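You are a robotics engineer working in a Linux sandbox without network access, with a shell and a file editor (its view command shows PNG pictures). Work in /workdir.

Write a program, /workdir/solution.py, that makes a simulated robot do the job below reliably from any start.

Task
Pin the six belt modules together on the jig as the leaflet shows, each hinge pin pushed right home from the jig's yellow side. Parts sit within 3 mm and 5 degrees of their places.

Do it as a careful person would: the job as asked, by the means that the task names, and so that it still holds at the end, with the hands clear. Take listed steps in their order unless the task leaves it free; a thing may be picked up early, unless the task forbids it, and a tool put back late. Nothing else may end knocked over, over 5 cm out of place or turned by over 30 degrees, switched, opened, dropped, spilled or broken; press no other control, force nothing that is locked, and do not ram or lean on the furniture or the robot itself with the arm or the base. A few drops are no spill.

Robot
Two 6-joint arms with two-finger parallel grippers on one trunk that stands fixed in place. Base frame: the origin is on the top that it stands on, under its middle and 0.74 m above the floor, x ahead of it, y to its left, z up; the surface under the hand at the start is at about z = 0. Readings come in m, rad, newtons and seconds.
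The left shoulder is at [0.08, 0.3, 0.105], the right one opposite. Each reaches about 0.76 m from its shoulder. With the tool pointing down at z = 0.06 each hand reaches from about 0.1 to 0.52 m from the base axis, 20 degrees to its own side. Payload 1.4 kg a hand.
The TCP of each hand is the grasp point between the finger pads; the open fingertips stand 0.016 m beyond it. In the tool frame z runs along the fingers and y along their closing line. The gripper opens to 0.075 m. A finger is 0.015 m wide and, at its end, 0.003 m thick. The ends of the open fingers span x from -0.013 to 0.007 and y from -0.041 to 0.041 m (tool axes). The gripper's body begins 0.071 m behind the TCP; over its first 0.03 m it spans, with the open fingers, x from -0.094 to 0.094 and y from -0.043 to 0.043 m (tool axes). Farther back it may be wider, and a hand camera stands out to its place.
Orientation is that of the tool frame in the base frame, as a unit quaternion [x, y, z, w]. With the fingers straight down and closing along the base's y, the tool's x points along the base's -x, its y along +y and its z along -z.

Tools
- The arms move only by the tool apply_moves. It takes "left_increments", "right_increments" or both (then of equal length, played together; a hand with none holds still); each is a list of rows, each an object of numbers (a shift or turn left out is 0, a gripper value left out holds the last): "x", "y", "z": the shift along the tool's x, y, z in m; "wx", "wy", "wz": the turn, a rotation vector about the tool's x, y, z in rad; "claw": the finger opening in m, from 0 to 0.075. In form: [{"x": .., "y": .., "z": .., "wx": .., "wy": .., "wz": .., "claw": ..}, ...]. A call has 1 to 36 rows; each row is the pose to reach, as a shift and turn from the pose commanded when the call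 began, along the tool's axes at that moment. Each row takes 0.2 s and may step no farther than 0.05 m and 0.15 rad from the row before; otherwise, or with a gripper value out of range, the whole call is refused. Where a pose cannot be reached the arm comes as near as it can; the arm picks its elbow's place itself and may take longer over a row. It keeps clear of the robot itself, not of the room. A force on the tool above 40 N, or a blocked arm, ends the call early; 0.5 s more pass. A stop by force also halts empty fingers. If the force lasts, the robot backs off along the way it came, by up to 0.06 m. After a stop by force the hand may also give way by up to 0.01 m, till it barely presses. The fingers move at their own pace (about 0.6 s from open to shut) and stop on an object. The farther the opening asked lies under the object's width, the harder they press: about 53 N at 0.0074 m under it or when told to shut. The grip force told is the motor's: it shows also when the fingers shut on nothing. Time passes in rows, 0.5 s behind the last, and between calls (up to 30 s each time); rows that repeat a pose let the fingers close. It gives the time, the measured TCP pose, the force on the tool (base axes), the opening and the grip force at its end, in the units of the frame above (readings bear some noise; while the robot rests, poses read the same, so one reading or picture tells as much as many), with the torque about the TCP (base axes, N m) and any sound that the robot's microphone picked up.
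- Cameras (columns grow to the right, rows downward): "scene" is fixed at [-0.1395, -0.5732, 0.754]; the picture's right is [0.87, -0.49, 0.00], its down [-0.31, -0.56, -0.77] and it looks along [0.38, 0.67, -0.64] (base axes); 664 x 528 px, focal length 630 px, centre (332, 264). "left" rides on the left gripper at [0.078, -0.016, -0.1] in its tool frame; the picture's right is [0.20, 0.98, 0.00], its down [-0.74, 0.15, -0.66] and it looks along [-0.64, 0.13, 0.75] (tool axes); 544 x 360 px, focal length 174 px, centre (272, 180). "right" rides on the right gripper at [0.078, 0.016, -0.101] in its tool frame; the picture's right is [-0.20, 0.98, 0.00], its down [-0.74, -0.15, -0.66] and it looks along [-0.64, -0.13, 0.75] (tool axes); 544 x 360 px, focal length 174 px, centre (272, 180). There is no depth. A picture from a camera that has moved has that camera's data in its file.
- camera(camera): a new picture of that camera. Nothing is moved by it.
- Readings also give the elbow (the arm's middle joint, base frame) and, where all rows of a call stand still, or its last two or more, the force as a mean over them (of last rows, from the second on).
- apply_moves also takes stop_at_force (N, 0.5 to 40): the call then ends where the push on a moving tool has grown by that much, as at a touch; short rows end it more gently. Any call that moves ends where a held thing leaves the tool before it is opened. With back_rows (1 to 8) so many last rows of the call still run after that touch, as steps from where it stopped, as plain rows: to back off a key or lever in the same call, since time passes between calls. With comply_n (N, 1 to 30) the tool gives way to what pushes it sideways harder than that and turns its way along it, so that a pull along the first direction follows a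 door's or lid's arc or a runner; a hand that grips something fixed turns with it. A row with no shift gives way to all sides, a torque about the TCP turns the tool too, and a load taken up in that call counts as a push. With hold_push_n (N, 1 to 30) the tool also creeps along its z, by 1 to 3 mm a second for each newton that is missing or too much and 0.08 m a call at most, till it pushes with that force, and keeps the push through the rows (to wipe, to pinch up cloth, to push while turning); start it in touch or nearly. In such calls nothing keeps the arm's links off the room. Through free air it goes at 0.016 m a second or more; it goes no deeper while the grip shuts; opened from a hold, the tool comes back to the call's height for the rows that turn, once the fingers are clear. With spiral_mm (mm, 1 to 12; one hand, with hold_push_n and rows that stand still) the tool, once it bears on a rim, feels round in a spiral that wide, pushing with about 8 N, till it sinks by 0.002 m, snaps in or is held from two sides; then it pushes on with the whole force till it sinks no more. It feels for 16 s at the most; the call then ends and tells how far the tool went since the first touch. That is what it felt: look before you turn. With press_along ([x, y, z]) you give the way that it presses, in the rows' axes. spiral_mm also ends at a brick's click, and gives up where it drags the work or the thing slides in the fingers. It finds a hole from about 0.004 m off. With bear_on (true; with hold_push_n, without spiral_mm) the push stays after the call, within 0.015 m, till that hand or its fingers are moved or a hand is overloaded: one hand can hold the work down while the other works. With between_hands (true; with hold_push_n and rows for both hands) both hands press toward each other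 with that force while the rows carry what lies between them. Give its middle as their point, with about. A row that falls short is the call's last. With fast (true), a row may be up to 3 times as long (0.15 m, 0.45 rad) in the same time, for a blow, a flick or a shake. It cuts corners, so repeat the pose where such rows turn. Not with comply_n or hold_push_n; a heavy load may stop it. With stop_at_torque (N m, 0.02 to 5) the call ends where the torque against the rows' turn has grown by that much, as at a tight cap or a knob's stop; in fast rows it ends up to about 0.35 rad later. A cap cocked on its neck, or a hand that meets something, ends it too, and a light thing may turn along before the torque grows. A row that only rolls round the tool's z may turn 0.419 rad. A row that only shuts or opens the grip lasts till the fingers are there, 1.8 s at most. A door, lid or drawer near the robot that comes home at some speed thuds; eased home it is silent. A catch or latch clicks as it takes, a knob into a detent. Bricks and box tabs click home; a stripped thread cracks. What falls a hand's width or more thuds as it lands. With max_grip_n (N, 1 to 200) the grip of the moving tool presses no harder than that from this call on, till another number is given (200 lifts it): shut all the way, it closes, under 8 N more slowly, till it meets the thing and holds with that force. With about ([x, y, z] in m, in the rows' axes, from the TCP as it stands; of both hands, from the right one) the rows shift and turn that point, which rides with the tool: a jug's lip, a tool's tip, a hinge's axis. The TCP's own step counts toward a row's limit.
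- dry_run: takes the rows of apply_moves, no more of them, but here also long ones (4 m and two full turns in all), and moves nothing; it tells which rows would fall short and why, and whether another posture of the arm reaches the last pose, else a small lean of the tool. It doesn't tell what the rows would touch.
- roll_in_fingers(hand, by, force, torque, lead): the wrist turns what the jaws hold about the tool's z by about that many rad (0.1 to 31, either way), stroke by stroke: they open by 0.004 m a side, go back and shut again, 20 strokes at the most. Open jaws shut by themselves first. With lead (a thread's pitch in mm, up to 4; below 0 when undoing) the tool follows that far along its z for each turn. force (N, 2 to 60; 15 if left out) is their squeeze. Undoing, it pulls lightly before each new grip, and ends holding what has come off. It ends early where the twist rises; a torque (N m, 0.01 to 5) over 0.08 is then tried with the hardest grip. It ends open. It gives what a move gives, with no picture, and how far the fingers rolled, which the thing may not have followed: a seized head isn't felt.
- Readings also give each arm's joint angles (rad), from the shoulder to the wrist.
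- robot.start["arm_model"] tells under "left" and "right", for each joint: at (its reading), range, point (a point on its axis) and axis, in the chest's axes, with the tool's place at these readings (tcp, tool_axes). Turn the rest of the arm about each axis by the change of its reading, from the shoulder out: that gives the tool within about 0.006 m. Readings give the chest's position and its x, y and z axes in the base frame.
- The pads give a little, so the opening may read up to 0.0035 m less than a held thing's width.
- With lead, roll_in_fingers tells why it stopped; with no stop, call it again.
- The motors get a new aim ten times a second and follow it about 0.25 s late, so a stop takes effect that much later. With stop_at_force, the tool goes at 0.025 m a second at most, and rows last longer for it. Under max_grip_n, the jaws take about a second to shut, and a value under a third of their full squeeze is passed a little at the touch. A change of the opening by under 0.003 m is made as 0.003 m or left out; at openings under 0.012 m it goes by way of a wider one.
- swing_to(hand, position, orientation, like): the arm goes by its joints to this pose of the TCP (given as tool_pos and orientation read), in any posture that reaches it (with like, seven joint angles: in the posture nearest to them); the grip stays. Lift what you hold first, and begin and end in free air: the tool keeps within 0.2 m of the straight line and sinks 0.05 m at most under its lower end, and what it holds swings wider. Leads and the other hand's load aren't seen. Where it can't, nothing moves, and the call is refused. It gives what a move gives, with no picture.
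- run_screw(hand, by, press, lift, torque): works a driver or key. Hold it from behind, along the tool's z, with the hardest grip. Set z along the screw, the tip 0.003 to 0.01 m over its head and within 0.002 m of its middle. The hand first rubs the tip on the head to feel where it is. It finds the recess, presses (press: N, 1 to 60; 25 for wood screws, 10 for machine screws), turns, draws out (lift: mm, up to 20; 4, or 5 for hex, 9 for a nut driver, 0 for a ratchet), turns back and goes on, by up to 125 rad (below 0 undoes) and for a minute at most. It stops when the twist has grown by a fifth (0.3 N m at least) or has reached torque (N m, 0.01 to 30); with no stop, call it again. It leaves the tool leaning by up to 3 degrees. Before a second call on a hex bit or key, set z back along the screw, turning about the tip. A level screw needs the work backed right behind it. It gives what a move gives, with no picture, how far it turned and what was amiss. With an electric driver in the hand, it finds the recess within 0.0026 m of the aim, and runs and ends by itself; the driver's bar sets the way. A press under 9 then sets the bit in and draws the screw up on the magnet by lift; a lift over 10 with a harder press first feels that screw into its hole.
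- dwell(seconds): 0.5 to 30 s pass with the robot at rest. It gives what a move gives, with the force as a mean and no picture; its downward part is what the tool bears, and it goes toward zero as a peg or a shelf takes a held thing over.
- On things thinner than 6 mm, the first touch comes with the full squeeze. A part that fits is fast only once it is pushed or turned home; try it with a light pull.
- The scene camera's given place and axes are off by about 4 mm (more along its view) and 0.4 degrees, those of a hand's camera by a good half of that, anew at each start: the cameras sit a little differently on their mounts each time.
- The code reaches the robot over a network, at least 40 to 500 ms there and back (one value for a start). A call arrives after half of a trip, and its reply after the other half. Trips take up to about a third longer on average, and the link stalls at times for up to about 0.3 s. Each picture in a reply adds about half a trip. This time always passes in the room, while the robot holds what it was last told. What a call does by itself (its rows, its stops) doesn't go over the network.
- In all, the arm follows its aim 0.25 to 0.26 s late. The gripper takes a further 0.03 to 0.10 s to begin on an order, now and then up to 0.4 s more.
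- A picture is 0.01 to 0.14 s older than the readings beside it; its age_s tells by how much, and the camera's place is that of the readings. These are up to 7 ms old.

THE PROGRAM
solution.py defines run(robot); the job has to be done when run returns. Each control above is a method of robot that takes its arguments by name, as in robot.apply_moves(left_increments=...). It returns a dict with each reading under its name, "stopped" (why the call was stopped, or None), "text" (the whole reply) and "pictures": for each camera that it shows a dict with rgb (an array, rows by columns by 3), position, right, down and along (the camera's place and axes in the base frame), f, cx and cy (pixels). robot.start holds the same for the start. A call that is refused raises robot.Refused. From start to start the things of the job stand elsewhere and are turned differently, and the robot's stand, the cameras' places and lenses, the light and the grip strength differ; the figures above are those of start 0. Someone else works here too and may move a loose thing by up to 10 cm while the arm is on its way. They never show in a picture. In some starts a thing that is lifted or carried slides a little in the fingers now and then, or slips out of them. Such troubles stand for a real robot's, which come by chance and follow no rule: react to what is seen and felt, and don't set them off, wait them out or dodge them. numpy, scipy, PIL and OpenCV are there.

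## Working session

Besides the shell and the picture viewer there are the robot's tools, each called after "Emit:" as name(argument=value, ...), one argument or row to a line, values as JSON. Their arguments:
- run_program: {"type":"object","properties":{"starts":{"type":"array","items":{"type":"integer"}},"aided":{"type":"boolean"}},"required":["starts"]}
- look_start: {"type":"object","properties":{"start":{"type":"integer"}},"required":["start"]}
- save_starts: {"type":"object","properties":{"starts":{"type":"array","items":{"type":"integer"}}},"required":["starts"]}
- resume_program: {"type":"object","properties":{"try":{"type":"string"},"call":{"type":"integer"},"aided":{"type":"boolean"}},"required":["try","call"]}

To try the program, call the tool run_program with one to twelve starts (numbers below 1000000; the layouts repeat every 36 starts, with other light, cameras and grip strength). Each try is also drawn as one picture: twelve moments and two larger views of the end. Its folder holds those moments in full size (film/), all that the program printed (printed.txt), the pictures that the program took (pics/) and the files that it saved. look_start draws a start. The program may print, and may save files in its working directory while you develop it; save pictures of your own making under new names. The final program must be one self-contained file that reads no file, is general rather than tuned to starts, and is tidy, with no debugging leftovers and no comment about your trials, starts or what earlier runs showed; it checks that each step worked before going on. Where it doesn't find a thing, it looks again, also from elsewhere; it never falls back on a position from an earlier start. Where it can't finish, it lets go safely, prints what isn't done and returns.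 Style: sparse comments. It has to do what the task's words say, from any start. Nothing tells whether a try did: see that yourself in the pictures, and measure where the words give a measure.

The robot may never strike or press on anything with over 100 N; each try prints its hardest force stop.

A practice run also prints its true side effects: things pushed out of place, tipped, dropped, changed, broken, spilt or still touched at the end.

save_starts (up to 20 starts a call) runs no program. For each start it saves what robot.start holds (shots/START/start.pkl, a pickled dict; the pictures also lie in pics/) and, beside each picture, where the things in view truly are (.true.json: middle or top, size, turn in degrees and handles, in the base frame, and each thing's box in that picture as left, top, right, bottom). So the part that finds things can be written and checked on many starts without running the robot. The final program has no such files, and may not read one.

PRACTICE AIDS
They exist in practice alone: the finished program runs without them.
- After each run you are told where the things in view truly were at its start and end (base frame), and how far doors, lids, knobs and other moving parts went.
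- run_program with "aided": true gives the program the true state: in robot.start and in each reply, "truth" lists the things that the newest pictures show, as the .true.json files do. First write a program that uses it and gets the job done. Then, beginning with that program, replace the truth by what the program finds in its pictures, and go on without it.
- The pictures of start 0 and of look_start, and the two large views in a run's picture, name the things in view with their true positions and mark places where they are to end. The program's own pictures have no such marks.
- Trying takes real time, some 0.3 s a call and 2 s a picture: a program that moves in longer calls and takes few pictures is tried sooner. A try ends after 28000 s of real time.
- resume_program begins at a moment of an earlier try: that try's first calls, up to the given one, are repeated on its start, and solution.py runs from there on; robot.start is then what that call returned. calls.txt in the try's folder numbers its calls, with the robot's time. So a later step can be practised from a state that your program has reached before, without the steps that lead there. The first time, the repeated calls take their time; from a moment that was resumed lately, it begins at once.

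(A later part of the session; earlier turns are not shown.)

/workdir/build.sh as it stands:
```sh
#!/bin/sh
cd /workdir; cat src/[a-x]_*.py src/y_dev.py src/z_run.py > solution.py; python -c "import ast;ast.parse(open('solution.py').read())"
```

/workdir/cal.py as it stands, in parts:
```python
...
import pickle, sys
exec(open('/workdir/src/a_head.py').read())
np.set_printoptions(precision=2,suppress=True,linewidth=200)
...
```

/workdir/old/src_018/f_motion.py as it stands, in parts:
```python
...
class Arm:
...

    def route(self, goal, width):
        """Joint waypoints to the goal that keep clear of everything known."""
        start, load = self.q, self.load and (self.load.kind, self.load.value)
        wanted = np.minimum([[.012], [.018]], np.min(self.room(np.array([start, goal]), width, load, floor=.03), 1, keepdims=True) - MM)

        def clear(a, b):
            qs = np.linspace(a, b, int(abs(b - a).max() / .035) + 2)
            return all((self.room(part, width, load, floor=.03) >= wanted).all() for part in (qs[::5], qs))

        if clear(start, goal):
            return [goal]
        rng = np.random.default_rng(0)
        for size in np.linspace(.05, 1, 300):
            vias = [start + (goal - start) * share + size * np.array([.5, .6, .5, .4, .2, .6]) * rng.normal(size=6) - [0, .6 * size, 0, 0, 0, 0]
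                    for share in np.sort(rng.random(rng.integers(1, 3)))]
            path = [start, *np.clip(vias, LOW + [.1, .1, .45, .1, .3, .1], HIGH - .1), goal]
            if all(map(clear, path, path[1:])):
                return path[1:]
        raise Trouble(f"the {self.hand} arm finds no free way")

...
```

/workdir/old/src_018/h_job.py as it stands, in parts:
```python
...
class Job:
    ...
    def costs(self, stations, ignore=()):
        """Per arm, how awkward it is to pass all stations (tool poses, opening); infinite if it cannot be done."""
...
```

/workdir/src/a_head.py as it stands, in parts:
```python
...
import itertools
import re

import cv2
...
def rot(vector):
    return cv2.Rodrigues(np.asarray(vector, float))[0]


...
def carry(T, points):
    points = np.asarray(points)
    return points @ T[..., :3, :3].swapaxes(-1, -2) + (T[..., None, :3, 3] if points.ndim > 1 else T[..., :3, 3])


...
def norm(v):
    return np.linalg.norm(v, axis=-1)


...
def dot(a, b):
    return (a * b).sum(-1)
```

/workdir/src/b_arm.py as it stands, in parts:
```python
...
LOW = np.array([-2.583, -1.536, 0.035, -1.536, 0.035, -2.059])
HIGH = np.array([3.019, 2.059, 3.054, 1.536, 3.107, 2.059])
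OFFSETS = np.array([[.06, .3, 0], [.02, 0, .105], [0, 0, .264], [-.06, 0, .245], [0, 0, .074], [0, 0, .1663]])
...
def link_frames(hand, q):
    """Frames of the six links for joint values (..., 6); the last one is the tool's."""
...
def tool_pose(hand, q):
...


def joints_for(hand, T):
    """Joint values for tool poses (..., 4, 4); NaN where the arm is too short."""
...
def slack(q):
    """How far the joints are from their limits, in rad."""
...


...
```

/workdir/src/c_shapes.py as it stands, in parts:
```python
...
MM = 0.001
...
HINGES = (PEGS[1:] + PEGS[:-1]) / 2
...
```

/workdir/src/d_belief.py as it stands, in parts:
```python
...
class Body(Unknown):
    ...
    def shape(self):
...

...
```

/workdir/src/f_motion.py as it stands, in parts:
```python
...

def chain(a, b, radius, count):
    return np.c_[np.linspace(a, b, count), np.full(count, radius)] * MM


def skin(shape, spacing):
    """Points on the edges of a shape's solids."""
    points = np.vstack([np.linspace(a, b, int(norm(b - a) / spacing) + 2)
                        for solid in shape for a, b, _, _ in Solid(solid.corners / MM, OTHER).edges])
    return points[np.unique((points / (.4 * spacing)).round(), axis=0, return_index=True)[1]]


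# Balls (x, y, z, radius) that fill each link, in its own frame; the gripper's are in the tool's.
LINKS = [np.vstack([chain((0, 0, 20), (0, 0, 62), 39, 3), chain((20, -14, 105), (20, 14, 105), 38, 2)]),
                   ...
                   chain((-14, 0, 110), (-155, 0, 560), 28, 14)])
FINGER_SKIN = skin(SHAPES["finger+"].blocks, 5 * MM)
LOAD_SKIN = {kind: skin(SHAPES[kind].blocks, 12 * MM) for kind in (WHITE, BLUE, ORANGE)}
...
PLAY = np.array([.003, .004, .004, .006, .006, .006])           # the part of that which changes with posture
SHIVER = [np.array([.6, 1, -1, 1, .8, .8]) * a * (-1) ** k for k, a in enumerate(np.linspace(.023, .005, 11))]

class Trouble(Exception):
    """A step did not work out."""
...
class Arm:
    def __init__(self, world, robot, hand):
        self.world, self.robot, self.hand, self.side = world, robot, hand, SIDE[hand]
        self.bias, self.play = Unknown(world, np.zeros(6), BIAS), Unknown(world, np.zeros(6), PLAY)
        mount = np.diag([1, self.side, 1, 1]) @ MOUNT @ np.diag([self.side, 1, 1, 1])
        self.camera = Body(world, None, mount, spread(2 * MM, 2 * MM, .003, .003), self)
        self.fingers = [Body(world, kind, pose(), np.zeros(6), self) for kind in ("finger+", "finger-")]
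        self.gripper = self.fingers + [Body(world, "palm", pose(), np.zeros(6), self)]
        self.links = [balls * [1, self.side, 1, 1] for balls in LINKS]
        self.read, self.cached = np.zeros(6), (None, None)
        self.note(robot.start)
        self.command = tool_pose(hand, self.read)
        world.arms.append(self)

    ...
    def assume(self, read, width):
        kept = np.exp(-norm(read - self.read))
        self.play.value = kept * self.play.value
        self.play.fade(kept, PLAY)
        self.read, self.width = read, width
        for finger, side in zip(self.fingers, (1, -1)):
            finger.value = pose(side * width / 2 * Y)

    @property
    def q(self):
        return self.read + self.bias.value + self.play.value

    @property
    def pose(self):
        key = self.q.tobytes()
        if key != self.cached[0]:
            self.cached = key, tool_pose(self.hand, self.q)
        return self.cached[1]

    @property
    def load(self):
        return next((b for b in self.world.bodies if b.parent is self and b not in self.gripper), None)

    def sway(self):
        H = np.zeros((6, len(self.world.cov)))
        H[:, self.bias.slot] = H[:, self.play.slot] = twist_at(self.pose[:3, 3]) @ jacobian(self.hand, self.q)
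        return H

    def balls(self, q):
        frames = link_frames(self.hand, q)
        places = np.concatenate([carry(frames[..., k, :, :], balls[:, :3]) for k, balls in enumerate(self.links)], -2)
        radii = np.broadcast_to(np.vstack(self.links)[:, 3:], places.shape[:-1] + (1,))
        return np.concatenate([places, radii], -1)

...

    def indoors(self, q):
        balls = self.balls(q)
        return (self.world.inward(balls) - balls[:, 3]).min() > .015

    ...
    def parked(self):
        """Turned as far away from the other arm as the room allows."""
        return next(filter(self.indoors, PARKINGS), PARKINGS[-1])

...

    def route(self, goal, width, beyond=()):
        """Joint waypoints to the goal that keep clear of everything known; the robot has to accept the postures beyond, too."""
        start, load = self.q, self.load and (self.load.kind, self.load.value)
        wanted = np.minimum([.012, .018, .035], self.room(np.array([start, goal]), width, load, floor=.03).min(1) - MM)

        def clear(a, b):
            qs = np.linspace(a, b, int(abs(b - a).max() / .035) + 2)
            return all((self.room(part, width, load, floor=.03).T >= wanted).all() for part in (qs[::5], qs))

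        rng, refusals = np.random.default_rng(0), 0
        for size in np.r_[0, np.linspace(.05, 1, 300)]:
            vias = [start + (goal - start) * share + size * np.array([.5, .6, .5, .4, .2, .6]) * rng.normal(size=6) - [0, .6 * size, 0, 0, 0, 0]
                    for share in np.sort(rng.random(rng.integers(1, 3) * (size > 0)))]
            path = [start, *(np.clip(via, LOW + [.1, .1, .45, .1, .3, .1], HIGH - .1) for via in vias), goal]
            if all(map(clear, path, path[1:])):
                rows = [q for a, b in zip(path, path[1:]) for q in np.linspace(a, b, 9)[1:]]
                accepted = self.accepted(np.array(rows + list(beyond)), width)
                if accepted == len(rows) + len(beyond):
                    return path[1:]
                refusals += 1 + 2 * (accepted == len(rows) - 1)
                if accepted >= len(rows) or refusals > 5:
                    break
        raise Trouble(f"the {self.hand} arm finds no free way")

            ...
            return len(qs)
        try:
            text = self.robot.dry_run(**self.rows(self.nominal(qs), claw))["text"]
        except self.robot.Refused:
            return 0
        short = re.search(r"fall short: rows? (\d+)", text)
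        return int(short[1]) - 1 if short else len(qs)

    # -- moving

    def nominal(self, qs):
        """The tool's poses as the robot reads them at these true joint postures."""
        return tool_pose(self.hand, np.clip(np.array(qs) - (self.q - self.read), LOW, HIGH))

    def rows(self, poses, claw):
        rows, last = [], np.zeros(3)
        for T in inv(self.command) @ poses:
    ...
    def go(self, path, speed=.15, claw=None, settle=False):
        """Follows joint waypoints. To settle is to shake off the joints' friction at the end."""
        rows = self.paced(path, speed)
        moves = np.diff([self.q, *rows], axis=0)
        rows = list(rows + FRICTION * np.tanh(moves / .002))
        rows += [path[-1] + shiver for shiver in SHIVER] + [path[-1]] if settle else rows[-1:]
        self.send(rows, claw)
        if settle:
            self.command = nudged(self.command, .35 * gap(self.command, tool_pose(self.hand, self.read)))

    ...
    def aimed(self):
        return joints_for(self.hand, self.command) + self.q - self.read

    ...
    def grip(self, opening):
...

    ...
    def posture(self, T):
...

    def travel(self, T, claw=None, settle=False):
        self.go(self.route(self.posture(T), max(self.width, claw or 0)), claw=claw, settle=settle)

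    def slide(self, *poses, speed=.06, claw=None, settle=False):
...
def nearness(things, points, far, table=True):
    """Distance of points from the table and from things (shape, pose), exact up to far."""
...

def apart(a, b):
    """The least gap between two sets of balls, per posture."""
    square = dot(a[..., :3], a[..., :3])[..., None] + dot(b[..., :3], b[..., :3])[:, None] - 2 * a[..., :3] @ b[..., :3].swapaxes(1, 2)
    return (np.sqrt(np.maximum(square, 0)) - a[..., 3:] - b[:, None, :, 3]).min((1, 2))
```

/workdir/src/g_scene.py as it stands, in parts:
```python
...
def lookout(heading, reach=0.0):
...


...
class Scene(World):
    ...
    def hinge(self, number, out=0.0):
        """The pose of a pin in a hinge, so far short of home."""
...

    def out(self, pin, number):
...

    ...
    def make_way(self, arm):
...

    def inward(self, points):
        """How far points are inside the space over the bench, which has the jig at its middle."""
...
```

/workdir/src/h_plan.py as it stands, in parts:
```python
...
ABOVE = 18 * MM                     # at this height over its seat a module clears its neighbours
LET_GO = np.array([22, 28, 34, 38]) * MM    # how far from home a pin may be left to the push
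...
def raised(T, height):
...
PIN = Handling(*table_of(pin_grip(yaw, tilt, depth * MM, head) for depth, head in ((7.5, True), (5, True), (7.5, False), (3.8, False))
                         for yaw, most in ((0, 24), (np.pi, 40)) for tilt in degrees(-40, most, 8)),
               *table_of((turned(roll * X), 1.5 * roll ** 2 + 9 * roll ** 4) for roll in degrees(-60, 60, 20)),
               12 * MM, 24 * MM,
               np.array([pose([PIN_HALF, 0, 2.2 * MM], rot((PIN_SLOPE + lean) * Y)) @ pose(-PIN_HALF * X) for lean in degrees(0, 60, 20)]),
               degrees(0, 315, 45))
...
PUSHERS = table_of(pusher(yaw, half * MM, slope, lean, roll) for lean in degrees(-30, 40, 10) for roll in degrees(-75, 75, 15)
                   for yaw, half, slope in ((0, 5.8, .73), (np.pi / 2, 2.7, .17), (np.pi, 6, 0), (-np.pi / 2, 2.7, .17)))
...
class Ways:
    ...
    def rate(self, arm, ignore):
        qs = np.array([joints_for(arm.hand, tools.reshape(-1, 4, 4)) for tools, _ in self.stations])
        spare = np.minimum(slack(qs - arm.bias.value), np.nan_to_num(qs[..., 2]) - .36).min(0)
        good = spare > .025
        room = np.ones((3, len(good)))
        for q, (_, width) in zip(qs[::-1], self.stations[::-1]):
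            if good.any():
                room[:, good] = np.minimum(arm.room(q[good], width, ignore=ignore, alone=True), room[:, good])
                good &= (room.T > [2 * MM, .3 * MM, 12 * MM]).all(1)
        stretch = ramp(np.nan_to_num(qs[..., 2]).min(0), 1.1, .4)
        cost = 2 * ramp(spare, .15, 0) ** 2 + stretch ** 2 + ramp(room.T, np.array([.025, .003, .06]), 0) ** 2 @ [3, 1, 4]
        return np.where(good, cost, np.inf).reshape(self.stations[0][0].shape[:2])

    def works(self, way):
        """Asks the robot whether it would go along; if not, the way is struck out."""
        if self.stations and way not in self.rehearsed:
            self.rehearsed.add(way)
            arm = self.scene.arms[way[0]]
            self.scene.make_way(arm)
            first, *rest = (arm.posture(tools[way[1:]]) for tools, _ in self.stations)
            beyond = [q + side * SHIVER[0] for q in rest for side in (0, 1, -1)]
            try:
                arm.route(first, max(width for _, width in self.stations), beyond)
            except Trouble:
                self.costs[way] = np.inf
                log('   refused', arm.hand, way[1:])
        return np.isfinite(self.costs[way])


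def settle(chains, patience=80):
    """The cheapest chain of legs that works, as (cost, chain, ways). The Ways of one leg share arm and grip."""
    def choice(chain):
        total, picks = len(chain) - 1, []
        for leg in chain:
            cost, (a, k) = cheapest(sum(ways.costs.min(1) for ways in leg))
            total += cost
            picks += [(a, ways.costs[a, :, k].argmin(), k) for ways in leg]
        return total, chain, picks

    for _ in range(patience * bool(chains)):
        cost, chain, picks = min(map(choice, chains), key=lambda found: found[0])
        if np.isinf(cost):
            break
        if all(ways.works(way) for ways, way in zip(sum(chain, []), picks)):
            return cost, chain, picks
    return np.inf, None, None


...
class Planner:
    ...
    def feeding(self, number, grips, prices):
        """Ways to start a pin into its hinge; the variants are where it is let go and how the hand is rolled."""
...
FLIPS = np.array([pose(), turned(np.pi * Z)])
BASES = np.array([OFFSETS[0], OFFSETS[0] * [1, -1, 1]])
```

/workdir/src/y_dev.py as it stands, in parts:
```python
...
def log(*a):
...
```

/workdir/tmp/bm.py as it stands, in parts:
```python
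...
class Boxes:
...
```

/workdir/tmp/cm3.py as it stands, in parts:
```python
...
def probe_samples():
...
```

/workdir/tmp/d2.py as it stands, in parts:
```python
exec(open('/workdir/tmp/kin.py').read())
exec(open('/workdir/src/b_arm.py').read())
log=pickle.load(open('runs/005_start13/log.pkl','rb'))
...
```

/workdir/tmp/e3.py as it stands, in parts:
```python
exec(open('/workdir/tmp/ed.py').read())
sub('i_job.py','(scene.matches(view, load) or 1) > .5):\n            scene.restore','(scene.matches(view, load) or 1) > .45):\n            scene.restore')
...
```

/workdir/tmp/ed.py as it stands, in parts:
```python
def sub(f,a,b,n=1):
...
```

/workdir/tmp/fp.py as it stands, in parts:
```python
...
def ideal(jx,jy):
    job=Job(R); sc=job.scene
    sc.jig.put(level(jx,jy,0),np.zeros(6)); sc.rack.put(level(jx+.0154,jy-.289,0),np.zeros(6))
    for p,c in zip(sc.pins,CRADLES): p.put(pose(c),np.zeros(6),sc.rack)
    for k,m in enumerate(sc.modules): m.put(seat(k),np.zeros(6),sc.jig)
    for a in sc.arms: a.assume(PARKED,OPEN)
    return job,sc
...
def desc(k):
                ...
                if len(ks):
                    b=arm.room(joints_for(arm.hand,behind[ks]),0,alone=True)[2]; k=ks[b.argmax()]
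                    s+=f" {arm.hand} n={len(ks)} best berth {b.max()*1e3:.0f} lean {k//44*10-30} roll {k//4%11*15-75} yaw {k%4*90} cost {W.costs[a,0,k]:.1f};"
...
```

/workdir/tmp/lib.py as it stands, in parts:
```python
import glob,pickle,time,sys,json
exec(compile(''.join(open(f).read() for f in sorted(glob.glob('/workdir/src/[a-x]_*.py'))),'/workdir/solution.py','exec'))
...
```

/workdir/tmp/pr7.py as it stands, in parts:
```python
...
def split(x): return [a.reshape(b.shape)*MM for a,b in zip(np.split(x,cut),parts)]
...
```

```bash
cd /workdir && cp -r src old/src_028 && cat tmp/ed.py && cat > tmp/e4.py <<'E'
exec(open('/workdir/tmp/ed.py').read())
f='f_motion'
import os
f='/workdir/src/f_motion.py'
s=open(f).read()
def between(s,a,b,new):
    i=s.index(a); j=s.index(b,i); return s[:i]+new+s[j:]
s=between(s,'def chain(','def skin(','''def beads(*strings):
    """Balls (x, y, z, radius) from rows (first, last, count) in mm."""
    return np.vstack([np.linspace(*string) for string in strings]) * MM


''')
s=between(s,'# Balls (x, y, z, radius) that fill','FINGER_SKIN =','''# Balls that fill the last four links, each in its own frame; the gripper's are in the tool's.
LINKS = [beads([(0, 0, 0, 50), (-50, 0, 40, 50), 3], [(-60, 0, 75, 33), (-60, 0, 215, 33), 6]),
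         beads([(0, -10, 0, 36), (0, 10, 0, 36), 2], [(-25, 0, 40, 35), (-55, 0, 74, 35), 2]),
         beads([(0, 0, 0, 35), (0, 0, 50, 35), 3]),
         beads(*([(x, -38, -76, 19), (x, 38, -76, 19), 5] for x in (-78, -55, -30, -7)),
               [(-10, 0, -115, 12), (60, -16, -120, 12), 5], [(87, -16, -111, 23), (87, -16, -111, 23), 1])]
# The robot itself keeps these shells of the same links and of a finger off the rounded boxes (centre, half size, radius)
# of each arm's foot, turret and upper arm, of the trunk and of its mast.
SHELLS = [beads([(-58, 0, 76, 39), (-58, 0, 216, 32), 6]),
          beads([(-2, -10, 7, 43), (6, 10, 0, 42), 2], [(-24, 0, 42, 36), (-70, 0, 77, 33), 3]),
          beads([(0, 0, -10, 32), (1, -1, 60, 31), 3]),
          beads([(-71, -20, -83, 28), (-76, 23, -72, 21), 4], [(-41, -27, -81, 18), (-43, 27, -77, 17), 4],
                [(-6, -20, -78, 21), (-9, 32, -80, 16), 5], [(-9, 5, -115, 9), (65, -18, -125, 9), 6],
                [(81, -19, -110, 19), (98, -15, -109, 6), 2])]
FINGER_SHELL = beads([(2, 1, 9, 9), (0, 9, -15, 7), 4], [(-8, -1, 11, 6), (-36, 9, -30, 10), 5],
                     [(2, 1, -5, 9), (0, 23, -63, 9), 4], [(-20, 8, -31, 10), (-79, 13, -63, 20), 5])
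FOOT, TURRET, UPPER_ARM, TRUNK, MAST = (np.array(boxes) * MM for boxes in (
    [(0, 0, 44, 20, 86, 0, 19), (0, 0, 20, 20, 86, 20, 16)], [(10, 0, 84, 1, 29, 4, 28), (21, 0, 104, 8, 2, 4, 36)],
    [(0, 0, 22, 7, 6, 21, 35), (-1, 0, 160, 5, 6, 90, 27)], [(-5, 0, 17, 17, 11, 17, 36), (-1, 0, 65, 8, 6, 20, 21)],
    [(-2, 0, 239, 8, 3, 241, 13)]))
FIXED = [(pose(BASES[0]), FOOT), (pose(BASES[1]), FOOT), (pose(), TRUNK), (pose([-.008, 0, .11], rot(-.335 * Y)), MAST)]
''')
s=s.replace('''        self.links = [balls * [1, self.side, 1, 1] for balls in LINKS]
''','')
s=between(s,'    def balls(self, q):','    def indoors(','''    def balls(self, q, links=LINKS):
        frames = link_frames(self.hand, q)
        places = np.concatenate([carry(frames[..., k, :, :], balls[:, :3] * [1, self.side, 1]) for k, balls in enumerate(links, 2)], -2)
        radii = np.broadcast_to(np.vstack(links)[:, 3:], places.shape[:-1] + (1,))
        return np.concatenate([places, radii], -1)

    # -- room to move

    def room(self, qs, width, load=None, ignore=(), floor=0.0, alone=False):
        """Per posture, three clearances: of the bulky parts, of the fingers and the load (kind, pose), and from the robot."""
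        balls = self.balls(qs)
        fine = [(FINGER_SKIN + width / 2 * Y) * [1, side, 1] for side in (1, -1)]
        held = carry(load[1], LOAD_SKIN[load[0]]) if load else np.zeros((0, 3))
        fine = carry(tool_pose(self.hand, qs), np.vstack([*fine, held]))
        things = [(b.shape, b.pose) for b in self.world.bodies if not isinstance(b.parent, Arm) and b not in ignore]
        bulky = (np.minimum(nearness(things, balls[..., :3], .08), self.world.inward(balls)) - balls[..., 3]).min(1)
        slim = np.minimum(nearness(things, fine, .03), fine[..., 2] - floor).min(1)
        others = self.other.parked if alone else self.other.q
        return np.array([bulky, slim, np.min([self.berth(qs - self.offset, width, others - self.other.offset),
                                              self.berth(qs, width, others, held[::4]) + 4 * MM], 0)])

    def berth(self, qs, width, others, held=np.zeros((0, 3))):
        """How far the robot's own check is from stopping the arm, with the other arm in this posture."""
        fingers = [(FINGER_SHELL + [0, width / 2, 0, 0]) * [1, side, 1, 1] for side in (1, -1)]
        hand = np.vstack([SHELLS[3], *fingers, np.insert(held * [1, self.side, 1], 3, 4 * MM, 1)])
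        balls, own, far = self.balls(qs, [*SHELLS[:3], hand]), link_frames(self.hand, qs), link_frames(self.other.hand, others)
        gaps = [clearance(balls, T, boxes) for T, boxes in FIXED + [(own[:, 0], TURRET), (far[0], TURRET), (far[1], UPPER_ARM)]]
        gaps.append(clearance(balls[:, len(SHELLS[0]) + len(SHELLS[1]):], own[:, 1], UPPER_ARM))
        return np.min(gaps + [apart(balls, self.other.balls(others)) - 10 * MM], 0)

''')
s=s.replace('''    @property
    def q(self):
        return self.read + self.bias.value + self.play.value
''','''    @property
    def offset(self):
        return self.bias.value + self.play.value

    @property
    def q(self):
        return self.read + self.offset

    @property
    def other(self):
        return next(arm for arm in self.world.arms if arm is not self)
''')
s=s.replace('(self.q - self.read)','self.offset').replace('self.command) + self.q - self.read','self.command) + self.offset')
s=between(s,'    def route(','    # -- moving','''    def route(self, goal, width):
        """Joint waypoints to the goal that keep clear of everything known."""
        start, load = self.q, self.load and (self.load.kind, self.load.value)
        wanted = np.minimum([.012, .018, .02], self.room(np.array([start, goal]), width, load, floor=.03).min(1) - MM)

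        def clear(a, b):
            qs = np.linspace(a, b, int(abs(b - a).max() / .035) + 2)
            return all((self.room(part, width, load, floor=.03).T >= wanted).all() for part in (qs[::5], qs))

        rng = np.random.default_rng(0)
        for size in np.r_[0, np.linspace(.05, 1, 300)]:
            vias = [start + (goal - start) * share + size * np.array([.5, .6, .5, .4, .2, .6]) * rng.normal(size=6) - [0, .6 * size, 0, 0, 0, 0]
                    for share in np.sort(rng.random(rng.integers(1, 3) * (size > 0)))]
            path = [start, *(np.clip(via, LOW + [.1, .1, .45, .1, .3, .1], HIGH - .1) for via in vias), goal]
            if all(map(clear, path, path[1:])):
                return path[1:]
        raise Trouble(f"the {self.hand} arm finds no free way")

''')
s=s.replace('''        rows += [path[-1] + shiver for shiver in SHIVER] + [path[-1]] if settle else rows[-1:]
''','''        shivers = path[-1] + SHIVER
        shivers = shivers[self.berth(shivers - self.offset, self.width, self.other.read) > 2 * MM]
        rows += [*shivers, path[-1]] if settle else rows[-1:]
''')
s=s.replace("SHIVER = [np.array([.6, 1, -1, 1, .8, .8]) * a * (-1) ** k for k, a in enumerate(np.linspace(.023, .005, 11))]","SHIVER = np.outer(np.linspace(.023, .005, 11) * (-1) ** np.arange(11), [.6, 1, -1, 1, .8, .8])")
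s=s.replace('''        self.go(self.route(self.posture(T), max(self.width, claw or 0)), claw=claw, settle=settle)
''','''        if claw is not None and claw < self.width - 5 * MM:
            self.grip(claw)
        self.go(self.route(self.posture(T), max(self.width, claw or 0)), claw=claw)
''').replace("def travel(self, T, claw=None, settle=False)","def travel(self, T, claw=None)")
s=s[:s.index('def apart(')]+'''def clearance(balls, T, boxes):
    """The least gap between balls and rounded boxes in a frame, per posture."""
    local = (balls[..., :3] - T[..., None, :3, 3]) @ T[..., :3, :3]
    return np.min([norm(np.maximum(abs(local - b[:3]) - b[3:6], 0)) - b[6] - balls[..., 3] for b in boxes], (0, 2))


def apart(a, b):
    """The least gap between moving balls and balls at rest, per posture."""
    square = dot(a[..., :3], a[..., :3])[..., None] + dot(b[:, :3], b[:, :3]) - 2 * a[..., :3] @ b[:, :3].T
    return (np.sqrt(np.maximum(square, 0)) - a[..., 3:] - b[:, 3]).min((1, 2))
'''
open(f,'w').write(s)
f='/workdir/src/h_plan.py'; s=open(f).read()
s=s.replace("BASES = np.array([OFFSETS[0], OFFSETS[0] * [1, -1, 1]])\n","").replace("BASES = np.array([OFFSETS[0], OFFSETS[0] * [1, -1, 1]])","")
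s=s.replace("[2 * MM, .3 * MM, 12 * MM]","[2 * MM, .3 * MM, 2.5 * MM]").replace("np.array([.025, .003, .06])","np.array([.025, .003, .035])")
s=between(s,'    def works(','def settle(','''    def works(self, way):
        """Whether there is a route to the first station; if not, the way is struck out."""
        if self.stations and way not in self.rehearsed:
            self.rehearsed.add(way)
            arm, (tools, width) = self.scene.arms[way[0]], self.stations[0]
            self.scene.make_way(arm)
            try:
                arm.route(arm.posture(tools[way[1:]]), width)
            except Trouble:
                self.costs[way] = np.inf
                log('   refused', arm.hand, way[1:])
        return np.isfinite(self.costs[way])


''')
open(f,'w').write(s)
f='/workdir/src/b_arm.py'; s=open(f).read()
s=s.replace("AXES = ","BASES = np.array([OFFSETS[0], OFFSETS[0] * [1, -1, 1]])\nAXES = ")
open(f,'w').write(s)
f='/workdir/src/a_head.py'; s=open(f).read()
s=s.replace("import re\n","")
open(f,'w').write(s)
E
python tmp/e4.py && ./build.sh && grep -n "re\.\b" src/[a-x]*.py | grep "\bre\." ; cat > tmp/t5.py <<'E'
exec(open('/workdir/tmp/bm.py').read().split("\nif __name__")[0])
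M=Boxes(); M.P,M.B=pickle.load(open('/workdir/tmp/bm_c.pkl','rb'))
P=probe_samples()
exec(open('/workdir/tmp/lib.py').read())
class R: start=pickle.load(open('/workdir/shots/13/start.pkl','rb'))
sc=Scene(R)
k=np.random.default_rng(0).choice(len(P),12)
for s in P[k]:
    print(s[15],M.clear(s[:6],s[6:12],s[13]), [a.berth(s[None,:6],s[13],s[6:12])*1e3 for a in sc.arms])
qs=P[:3000,:6]; t=time.time(); sc.arms[0].room(qs,.01); print(time.time()-t)
E
OMP_NUM_THREADS=1 python tmp/t5.py
```

```text
def sub(f,a,b,n=1):
    f='/workdir/src/'+f if '/' not in f else f
    s=open(f).read(); assert s.count(a)>=1,(f,a); open(f,'w').write(s.replace(a,b) if n==0 else s.replace(a,b,n))
def span(f,a,b,new):
    f='/workdir/src/'+f
    s=open(f).read(); i=s.index(a); j=s.index(b,i+1) if b else len(s); open(f,'w').write(s[:i]+new+s[j:])Traceback (most recent call last):
  File "/workdir/tmp/t5.py", line 3, in <module>
    P=probe_samples()
  File "<string>", line 7, in probe_samples
NameError: name 're' is not defined. Did you forget to import 're'?
```

```bash
cd /workdir && sed -i 's/^import glob,pickle,time,sys,json/import glob,pickle,time,sys,json,re/' tmp/lib.py && OMP_NUM_THREADS=1 python tmp/t5.py
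```

```text
Counter({'safe refused': 2098, "the arm would meet the robot's body": 1076, 'every row is in reach': 277, 'the arm would meet the other arm': 231})
0.0 [6.9] [array([1.4]), array([1.4])]
4.0 [-9.6] [array([-9.6]), array([-9.6])]
4.0 [-2.8] [array([-2.8]), array([-2.8])]
0.0 [10.4] [array([10.4]), array([10.4])]
0.0 [31.7] [array([31.7]), array([31.7])]
0.0 [24.2] [array([24.2]), array([24.2])]
0.0 [17.2] [array([17.2]), array([17.2])]
0.0 [16.1] [array([16.1]), array([16.1])]
0.0 [39.4] [array([39.4]), array([39.4])]
1.0 [-5.4] [array([-5.4]), array([-5.4])]
0.0 [-0.3] [array([-0.3]), array([-0.3])]
0.0 [26.3] [array([26.3]), array([26.3])]
0.593055248260498
```

```bash
cd /workdir && sed -i 's/a.assume(PARKED,OPEN)/a.assume(a.parked,OPEN)/; s/b=arm.room(joints_for(arm.hand,behind\[ks\]),0,alone=True)/b=arm.room(joints_for(arm.hand,behind[ks]),0,alone=True)/' tmp/fp.py && OMP_NUM_THREADS=1 python tmp/fp.py "[(.205,.2,[0,1,2]),(.205,-.25,[2,3,4])]"
```

```text
JIG 0.205 0.2 hinge 0 y 0.276
  push from 0.022  left n=7 best berth 12 lean -30 roll -30 yaw 90 cost 5.8; right n=10 best berth 18 lean 0 roll 60 yaw 90 cost 3.3;
  push from 0.034  right n=2 best berth 8 lean 0 roll 60 yaw 90 cost 4.7;
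  push from 0.038  right n=1 best berth 5 lean 0 roll 60 yaw 90 cost 5.3;
  feed right 36 B-32shaft roll 40 to 38 berth 19 c3.4 | A-16shaft roll 40 to 38 berth 17 c2.2 | A-16shaft roll 40 to 38 berth 16 c2.4
JIG 0.205 0.2 hinge 1 y 0.238
  push from 0.022  left n=15 best berth 23 lean -20 roll 0 yaw 270 cost 2.0; right n=22 best berth 24 lean -10 roll 30 yaw 90 cost 1.1;
  push from 0.034  left n=4 best berth 11 lean -20 roll 0 yaw 270 cost 3.4; right n=11 best berth 12 lean -10 roll 30 yaw 90 cost 2.4;
  push from 0.038  left n=4 best berth 7 lean -20 roll 0 yaw 270 cost 4.1; right n=5 best berth 8 lean -10 roll 30 yaw 90 cost 3.0;
  feed left 31 A-8shaft roll 30 to 34 berth 23 c2.7 | A-8shaft roll 30 to 38 berth 22 c3.0 | A-0shaft roll 20 to 38 berth 20 c1.5
  feed right 101 A-0shaft roll 20 to 38 berth 24 c1.3 | A-8shaft roll 20 to 34 berth 23 c1.2 | A-8shaft roll 20 to 38 berth 23 c0.8
JIG 0.205 0.2 hinge 2 y 0.200
  push from 0.022  left n=33 best berth 24 lean -20 roll 0 yaw 270 cost 2.2; right n=44 best berth 27 lean 0 roll 45 yaw 90 cost 1.5;
  push from 0.034  left n=20 best berth 15 lean 0 roll 30 yaw 270 cost 3.7; right n=36 best berth 16 lean 10 roll 60 yaw 90 cost 4.0;
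  push from 0.038  left n=8 best berth 11 lean 0 roll 30 yaw 270 cost 4.3; right n=24 best berth 13 lean 10 roll 60 yaw 90 cost 4.4;
  feed left 125 A-16shaft roll 30 to 34 berth 25 c1.1 | A-8shaft roll 30 to 38 berth 25 c2.7 | A-8shaft roll 20 to 38 berth 25 c1.2
  feed right 175 A-16shaft roll 30 to 34 berth 25 c1.0 | A-8shaft roll 30 to 38 berth 25 c2.7 | A-8shaft roll 20 to 38 berth 25 c1.2
JIG 0.205 -0.25 hinge 2 y -0.250
  push from 0.022  left n=19 best berth 24 lean -10 roll -45 yaw 270 cost 2.9; right n=10 best berth 16 lean -30 roll 15 yaw 90 cost 4.4;
  push from 0.034  left n=7 best berth 12 lean -10 roll -45 yaw 270 cost 4.3; right n=2 best berth 6 lean -20 roll 0 yaw 90 cost 4.6;
  push from 0.038  left n=5 best berth 8 lean -10 roll -45 yaw 270 cost 4.9; right n=1 best berth 3 lean -20 roll 0 yaw 90 cost 5.2;
  feed left 66 A-0shaft roll -20 to 38 berth 24 c2.0 | A-8shaft roll -20 to 34 berth 23 c1.5 | A-8shaft roll -20 to 38 berth 23 c1.4
  feed right 17 A-8shaft roll -30 to 34 berth 15 c3.2 | A-8shaft roll -30 to 38 berth 14 c3.8 | A-0shaft roll -20 to 38 berth 14 c2.9
JIG 0.205 -0.25 hinge 3 y -0.288
  push from 0.022  left n=6 best berth 11 lean 0 roll -60 yaw 270 cost 4.2; right n=2 best berth 11 lean -30 roll 0 yaw 270 cost 8.4;
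  push from 0.034 
  push from 0.038 
  feed left 9 A-8shaft roll -30 to 34 berth 8 c4.5 | B-32shaft roll -30 to 38 berth 8 c5.1 | A-8shaft roll -30 to 38 berth 8 c5.0
JIG 0.205 -0.25 hinge 4 y -0.326
  push from 0.022  right n=12 best berth 21 lean -10 roll 45 yaw 270 cost 4.3;
  push from 0.034  right n=2 best berth 11 lean -20 roll 45 yaw 270 cost 6.8;
  push from 0.038  right n=2 best berth 7 lean -20 roll 45 yaw 270 cost 7.4;
```

```bash
cd /workdir && cat > tmp/fp2.py <<'E'
exec(open('/workdir/tmp/fp.py').read().split("if __name__")[0])
def rate(arm,stations,ignore=()):
    qs=np.array([joints_for(arm.hand,t.reshape(-1,4,4)) for t,_ in stations])
    spare=np.minimum(slack(qs),np.nan_to_num(qs[...,2])-.36).min(0); good=spare>.025
    room=np.full((3,len(good)),-1.)
    if good.any(): room[:,good]=np.min([arm.room(q[good],w,ignore=ignore,alone=True) for q,(_,w) in zip(qs,stations)],0)
    return spare,room
PK={'std':None,'back':np.array([-2.5,0,1.31,1.49,1.57,0]),'back.45':np.array([-2.5,.45,.7,.5,1.57,0]),'-2':np.array([-2.,.3,1.0,1.,1.57,0]),'-1.5,.45':np.array([-1.5,.45,.7,.5,1.57,0]),'3':np.array([2.95,.3,1.0,1.,1.57,0])}
std=Arm.parked
if __name__=='__main__':
  for jx,jy,hs in eval(sys.argv[1]):
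    job,sc=ideal(jx,jy); P=job.planner
    for n in hs:
        print('JIG',jx,jy,'hinge',n,'y %.3f'%(jy+HINGES[n]))
        for arm in sc.arms:
          for name,pk in PK.items():
            if arm.side*jy>0 and pk is not None: continue
            Arm.parked=std if pk is None else pk
            s=''
            for out in LET_GO[[2,3]]:
                home,behind=(sc.hinge(n,d)@PUSHERS[0] for d in (0,out+5*MM)); sp,r=rate(arm,[(t,0) for t in (raised(behind,ABOVE),behind,home)])
                ok=(r[0]>2*MM)&(r[1]>.3*MM); b=np.where(ok,r[2],-1); k=b.argmax()
                s+=f" push{out*1e3:.0f} n={(b>.0025).sum()} b{b[k]*1e3:.0f} l{k//44*10-30} r{k//4%11*15-75} y{k%4*90};"
            W=P.feeding(n,PIN.grips,np.zeros(4)); sp,r=rate(arm,W.stations); ok=(r[0]>2*MM)&(r[1]>.3*MM); b=np.where(ok,r[2],-1); v,k=divmod(b.argmax(),80)
            print('  ',arm.hand,name,s,f"feed n={(b>.0025).sum()} {desc(k)} roll {v%15*10-70} to {LET_GO[v//15]*1e3:.0f} b{b.max()*1e3:.0f} slack {sp[b.argmax()]:.2f}")
E
OMP_NUM_THREADS=1 python tmp/fp2.py "[(.205,.2,[0]),(.205,-.25,[3,4])]"
```

```text
JIG 0.205 0.2 hinge 0 y 0.276
   left std  push34 n=0 b-1 l-30 r-30 y90; push38 n=0 b-5 l-30 r-30 y90; feed n=0 A-16shaft roll 40 to 38 b2 slack 0.06
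   right std  push34 n=2 b8 l0 r60 y90; push38 n=1 b5 l0 r60 y90; feed n=36 B-32shaft roll 40 to 38 b15 slack 0.14
   right back  push34 n=3 b8 l0 r60 y90; push38 n=2 b5 l0 r60 y90; feed n=20 B-32shaft roll 30 to 38 b21 slack 0.13
   right back.45  push34 n=5 b10 l0 r45 y90; push38 n=4 b7 l0 r45 y90; feed n=24 B-32shaft roll 30 to 38 b21 slack 0.13
   right -2  push34 n=4 b10 l0 r45 y90; push38 n=2 b7 l0 r45 y90; feed n=30 B-32shaft roll 30 to 38 b21 slack 0.13
   right -1.5,.45  push34 n=3 b8 l0 r60 y90; push38 n=1 b5 l0 r60 y90; feed n=36 B-32shaft roll 40 to 38 b15 slack 0.14
   right 3  push34 n=4 b10 l0 r45 y90; push38 n=2 b6 l0 r45 y90; feed n=12 B-32shaft roll 30 to 38 b21 slack 0.13
JIG 0.205 -0.25 hinge 3 y -0.288
   left std  push34 n=0 b1 l0 r-60 y270; push38 n=0 b-2 l0 r-60 y270; feed n=9 A-8shaft roll -30 to 34 b8 slack 0.62
   left back  push34 n=2 b8 l0 r-60 y270; push38 n=1 b5 l0 r-60 y270; feed n=4 B-32shaft roll -30 to 38 b21 slack 0.14
   left back.45  push34 n=4 b10 l0 r-45 y270; push38 n=2 b7 l0 r-45 y270; feed n=11 B-32shaft roll -30 to 38 b21 slack 0.14
   left -2  push34 n=4 b8 l0 r-60 y270; push38 n=2 b5 l0 r-60 y270; feed n=13 B-32shaft roll -30 to 38 b20 slack 0.14
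   left -1.5,.45  push34 n=0 b1 l0 r-60 y270; push38 n=0 b-2 l0 r-60 y270; feed n=10 A-8shaft roll -30 to 34 b8 slack 0.62
   left 3  push34 n=3 b8 l0 r-60 y270; push38 n=1 b5 l0 r-60 y270; feed n=4 B-32shaft roll -30 to 38 b21 slack 0.14
   right std  push34 n=0 b-6 l-30 r0 y90; push38 n=0 b-10 l-30 r0 y90; feed n=0 A-0shaft roll -20 to 38 b2 slack 0.18
JIG 0.205 -0.25 hinge 4 y -0.326
   left std  push34 n=0 b-16 l0 r-60 y270; push38 n=0 b-19 l0 r-60 y270; feed n=0 B-32shaft roll -40 to 38 b-3 slack 0.17
   left back  push34 n=0 b-5 l0 r-60 y270; push38 n=0 b-8 l0 r-60 y270; feed n=1 B-32shaft roll -40 to 38 b11 slack 0.17
   left back.45  push34 n=0 b2 l0 r-60 y270; push38 n=0 b-0 l0 r-60 y270; feed n=1 B-32shaft roll -40 to 38 b16 slack 0.17
   left -2  push34 n=0 b-5 l0 r-60 y270; push38 n=0 b-9 l0 r-60 y270; feed n=1 B-32shaft roll -40 to 38 b6 slack 0.17
   left -1.5,.45  push34 n=0 b-15 l0 r-60 y270; push38 n=0 b-18 l0 r-60 y270; feed n=0 B-32shaft roll -40 to 38 b-3 slack 0.17
   left 3  push34 n=0 b0 l0 r-45 y270; push38 n=0 b-4 l0 r-45 y270; feed n=1 B-32shaft roll -40 to 38 b11 slack 0.17
   right std  push34 n=2 b7 l-20 r45 y270; push38 n=2 b4 l-20 r45 y270; feed n=0 A-16shaft roll 40 to 38 b-0 slack 0.06
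```

```bash
cd /workdir && cat > tmp/fp3.py <<'E'
exec(open('/workdir/tmp/fp2.py').read().split("\nif __name__")[0])
for jx,jy,hs in eval(sys.argv[1]):
    job,sc=ideal(jx,jy); P=job.planner
    for n in hs:
        print('JIG',jx,jy,'hinge',n,'y %.3f'%(jy+HINGES[n]))
        for arm in sc.arms:
            Arm.parked=std if arm.side*jy>0 else PK['back.45']
            W=P.feeding(n,PIN.grips,np.zeros(4)); sp,r=rate(arm,W.stations); ok=(r[0]>2*MM)&(r[1]>.3*MM); B=np.where(ok,r[2],-1).reshape(len(LET_GO),-1)
            for out,b in zip(LET_GO,B):
                v,k=divmod(b.argmax(),80); s=f"feed n={(b>.0025).sum()} {desc(k)} roll {v%15*10-70} b{b.max()*1e3:.0f}"
                home,behind=(sc.hinge(n,d)@PUSHERS[0] for d in (0,out+5*MM)); sp,r=rate(arm,[(t,0) for t in (raised(behind,ABOVE),behind,home)])
                ok=(r[0]>2*MM)&(r[1]>.3*MM); b=np.where(ok,r[2],-1); k=b.argmax()
                print('  ',arm.hand,out,s,f" push n={(b>.0025).sum()} b{b[k]*1e3:.0f} l{k//44*10-30} r{k//4%11*15-75} y{k%4*90};")
E
OMP_NUM_THREADS=1 python tmp/fp3.py "[(.205,.2,[0]),(.205,-.2,[4]),(.205,-.25,[3,4])]"
```

```text
JIG 0.205 0.2 hinge 0 y 0.276
   left 0.022 feed n=0 A-0head roll 40 b-19  push n=7 b11 l-30 r-30 y90;
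   left 0.028 feed n=0 A8head roll 40 b-19  push n=3 b5 l-30 r-30 y90;
   left 0.034 feed n=0 A-24shaft roll 40 b-5  push n=0 b-1 l-30 r-30 y90;
   left 0.038 feed n=0 A-16shaft roll 40 b2  push n=0 b-5 l-30 r-30 y90;
   right 0.022 feed n=0 B-32head roll 30 b-5  push n=10 b22 l0 r45 y90;
   right 0.028 feed n=0 B-32head roll 30 b-5  push n=9 b16 l0 r45 y90;
   right 0.034 feed n=8 B-16shaft roll 30 b16  push n=5 b10 l0 r45 y90;
   right 0.038 feed n=16 B-32shaft roll 30 b21  push n=4 b7 l0 r45 y90;
JIG 0.205 -0.2 hinge 4 y -0.276
   left 0.022 feed n=0 B-32head roll -30 b-5  push n=10 b22 l0 r-45 y270;
   left 0.028 feed n=0 B-32head roll -30 b-5  push n=9 b16 l0 r-45 y270;
   left 0.034 feed n=8 B-16shaft roll -30 b16  push n=5 b10 l0 r-45 y270;
   left 0.038 feed n=16 B-32shaft roll -30 b21  push n=4 b7 l0 r-45 y270;
   right 0.022 feed n=0 A-0head roll -40 b-19  push n=5 b9 l-30 r15 y270;
   right 0.028 feed n=0 A8head roll -40 b-19  push n=2 b3 l-30 r15 y270;
   right 0.034 feed n=0 A-24shaft roll -40 b-5  push n=0 b-2 l-20 r-15 y90;
   right 0.038 feed n=0 A-16shaft roll -40 b2  push n=0 b-6 l-20 r-15 y90;
JIG 0.205 -0.25 hinge 3 y -0.288
   left 0.022 feed n=0 B-32head roll -30 b-5  push n=9 b22 l0 r-45 y270;
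   left 0.028 feed n=0 B-32head roll -30 b-5  push n=9 b16 l0 r-45 y270;
   left 0.034 feed n=4 B-24shaft roll -30 b19  push n=4 b10 l0 r-45 y270;
   left 0.038 feed n=7 B-32shaft roll -30 b21  push n=2 b7 l0 r-45 y270;
   right 0.022 feed n=0 A-0head roll -30 b-25  push n=2 b6 l-30 r0 y270;
   right 0.028 feed n=0 A-24shaft roll -20 b-18  push n=0 b-1 l-30 r0 y90;
   right 0.034 feed n=0 A-8shaft roll -30 b-0  push n=0 b-6 l-30 r0 y90;
   right 0.038 feed n=0 A-0shaft roll -20 b2  push n=0 b-10 l-30 r0 y90;
JIG 0.205 -0.25 hinge 4 y -0.326
   left 0.022 feed n=0 B-32head roll -40 b-5  push n=2 b11 l0 r-45 y270;
   left 0.028 feed n=0 B-32head roll -40 b-5  push n=2 b6 l0 r-45 y270;
   left 0.034 feed n=0 B-32head roll -40 b-5  push n=0 b2 l0 r-60 y270;
   left 0.038 feed n=1 B-32shaft roll -40 b16  push n=0 b-0 l0 r-60 y270;
   right 0.022 feed n=0 A-0head roll 40 b-18  push n=12 b16 l-10 r45 y270;
   right 0.028 feed n=0 A8head roll 40 b-17  push n=5 b12 l-10 r45 y270;
   right 0.034 feed n=0 A-8shaft roll 30 b-6  push n=2 b7 l-20 r45 y270;
   right 0.038 feed n=0 A-16shaft roll 40 b-0  push n=2 b4 l-20 r45 y270;
```

Emit:
look_start(
  start=19,
)

```text
clock: 0.0
left_tool_pos: [0.3939, 0.2966, 0.1119]
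left_orientation: [-0.001, 1.0, -0.002, -0.019]
left_wrist_force: [0.3, -0.1, 0.3]
left_torque: [-0.02, -0.01, -0.03]
left_width: 0.0749
left_finger_force: 0.0
left_joint angles: [0.007, 0.45, 0.0, 1.33, 1.398, 1.567, 0.009]
left_elbow: [0.195, 0.299, 0.3428]
right_tool_pos: [0.3962, -0.2976, 0.1195]
right_orientation: [0.002, 1.0, 0.0, -0.019]
right_wrist_force: [0.5, 0.9, 0.4]
right_torque: [0.0, 0.0, -0.04]
right_width: 0.0749
right_finger_force: 0.0
right_joint angles: [0.007, 0.463, 0.0, 1.281, 1.435, 1.571, 0.009]
right_elbow: [0.198, -0.2991, 0.341]
chest position: [0.0, 0.0, 0.1051]
chest axes: [[1.0, 0.0, 0.0], [0.0, 1.0, 0.0], [0.0, 0.0, 1.0]]
pictures: runs/029_start19/pics/000_scene.png, runs/029_start19/pics/000_right.png, runs/029_start19/pics/000_left.png
```

View /workdir/runs/029_start19/pics/000_scene.png

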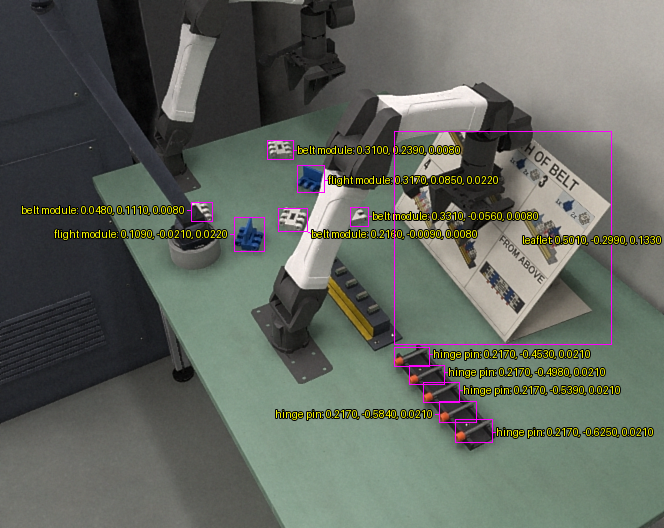

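```bash
cd /workdir && cat > tmp/e4.py <<'E'
exec(open('/workdir/tmp/ed.py').read())
sub('f_motion.py','''        """Turned as far away from the other arm as the room allows."""
''','''        """Turned as far away from the other arm as the room allows, and right round if the jig stands close by."""
        if self.world.jig.present and norm(self.world.jig.place - BASES[0] * [1, self.side, 1]) < .19:
            return lookout(-2.5, .8)
''')
E
python tmp/e4.py && ./build.sh
```

```text
(no output)
```

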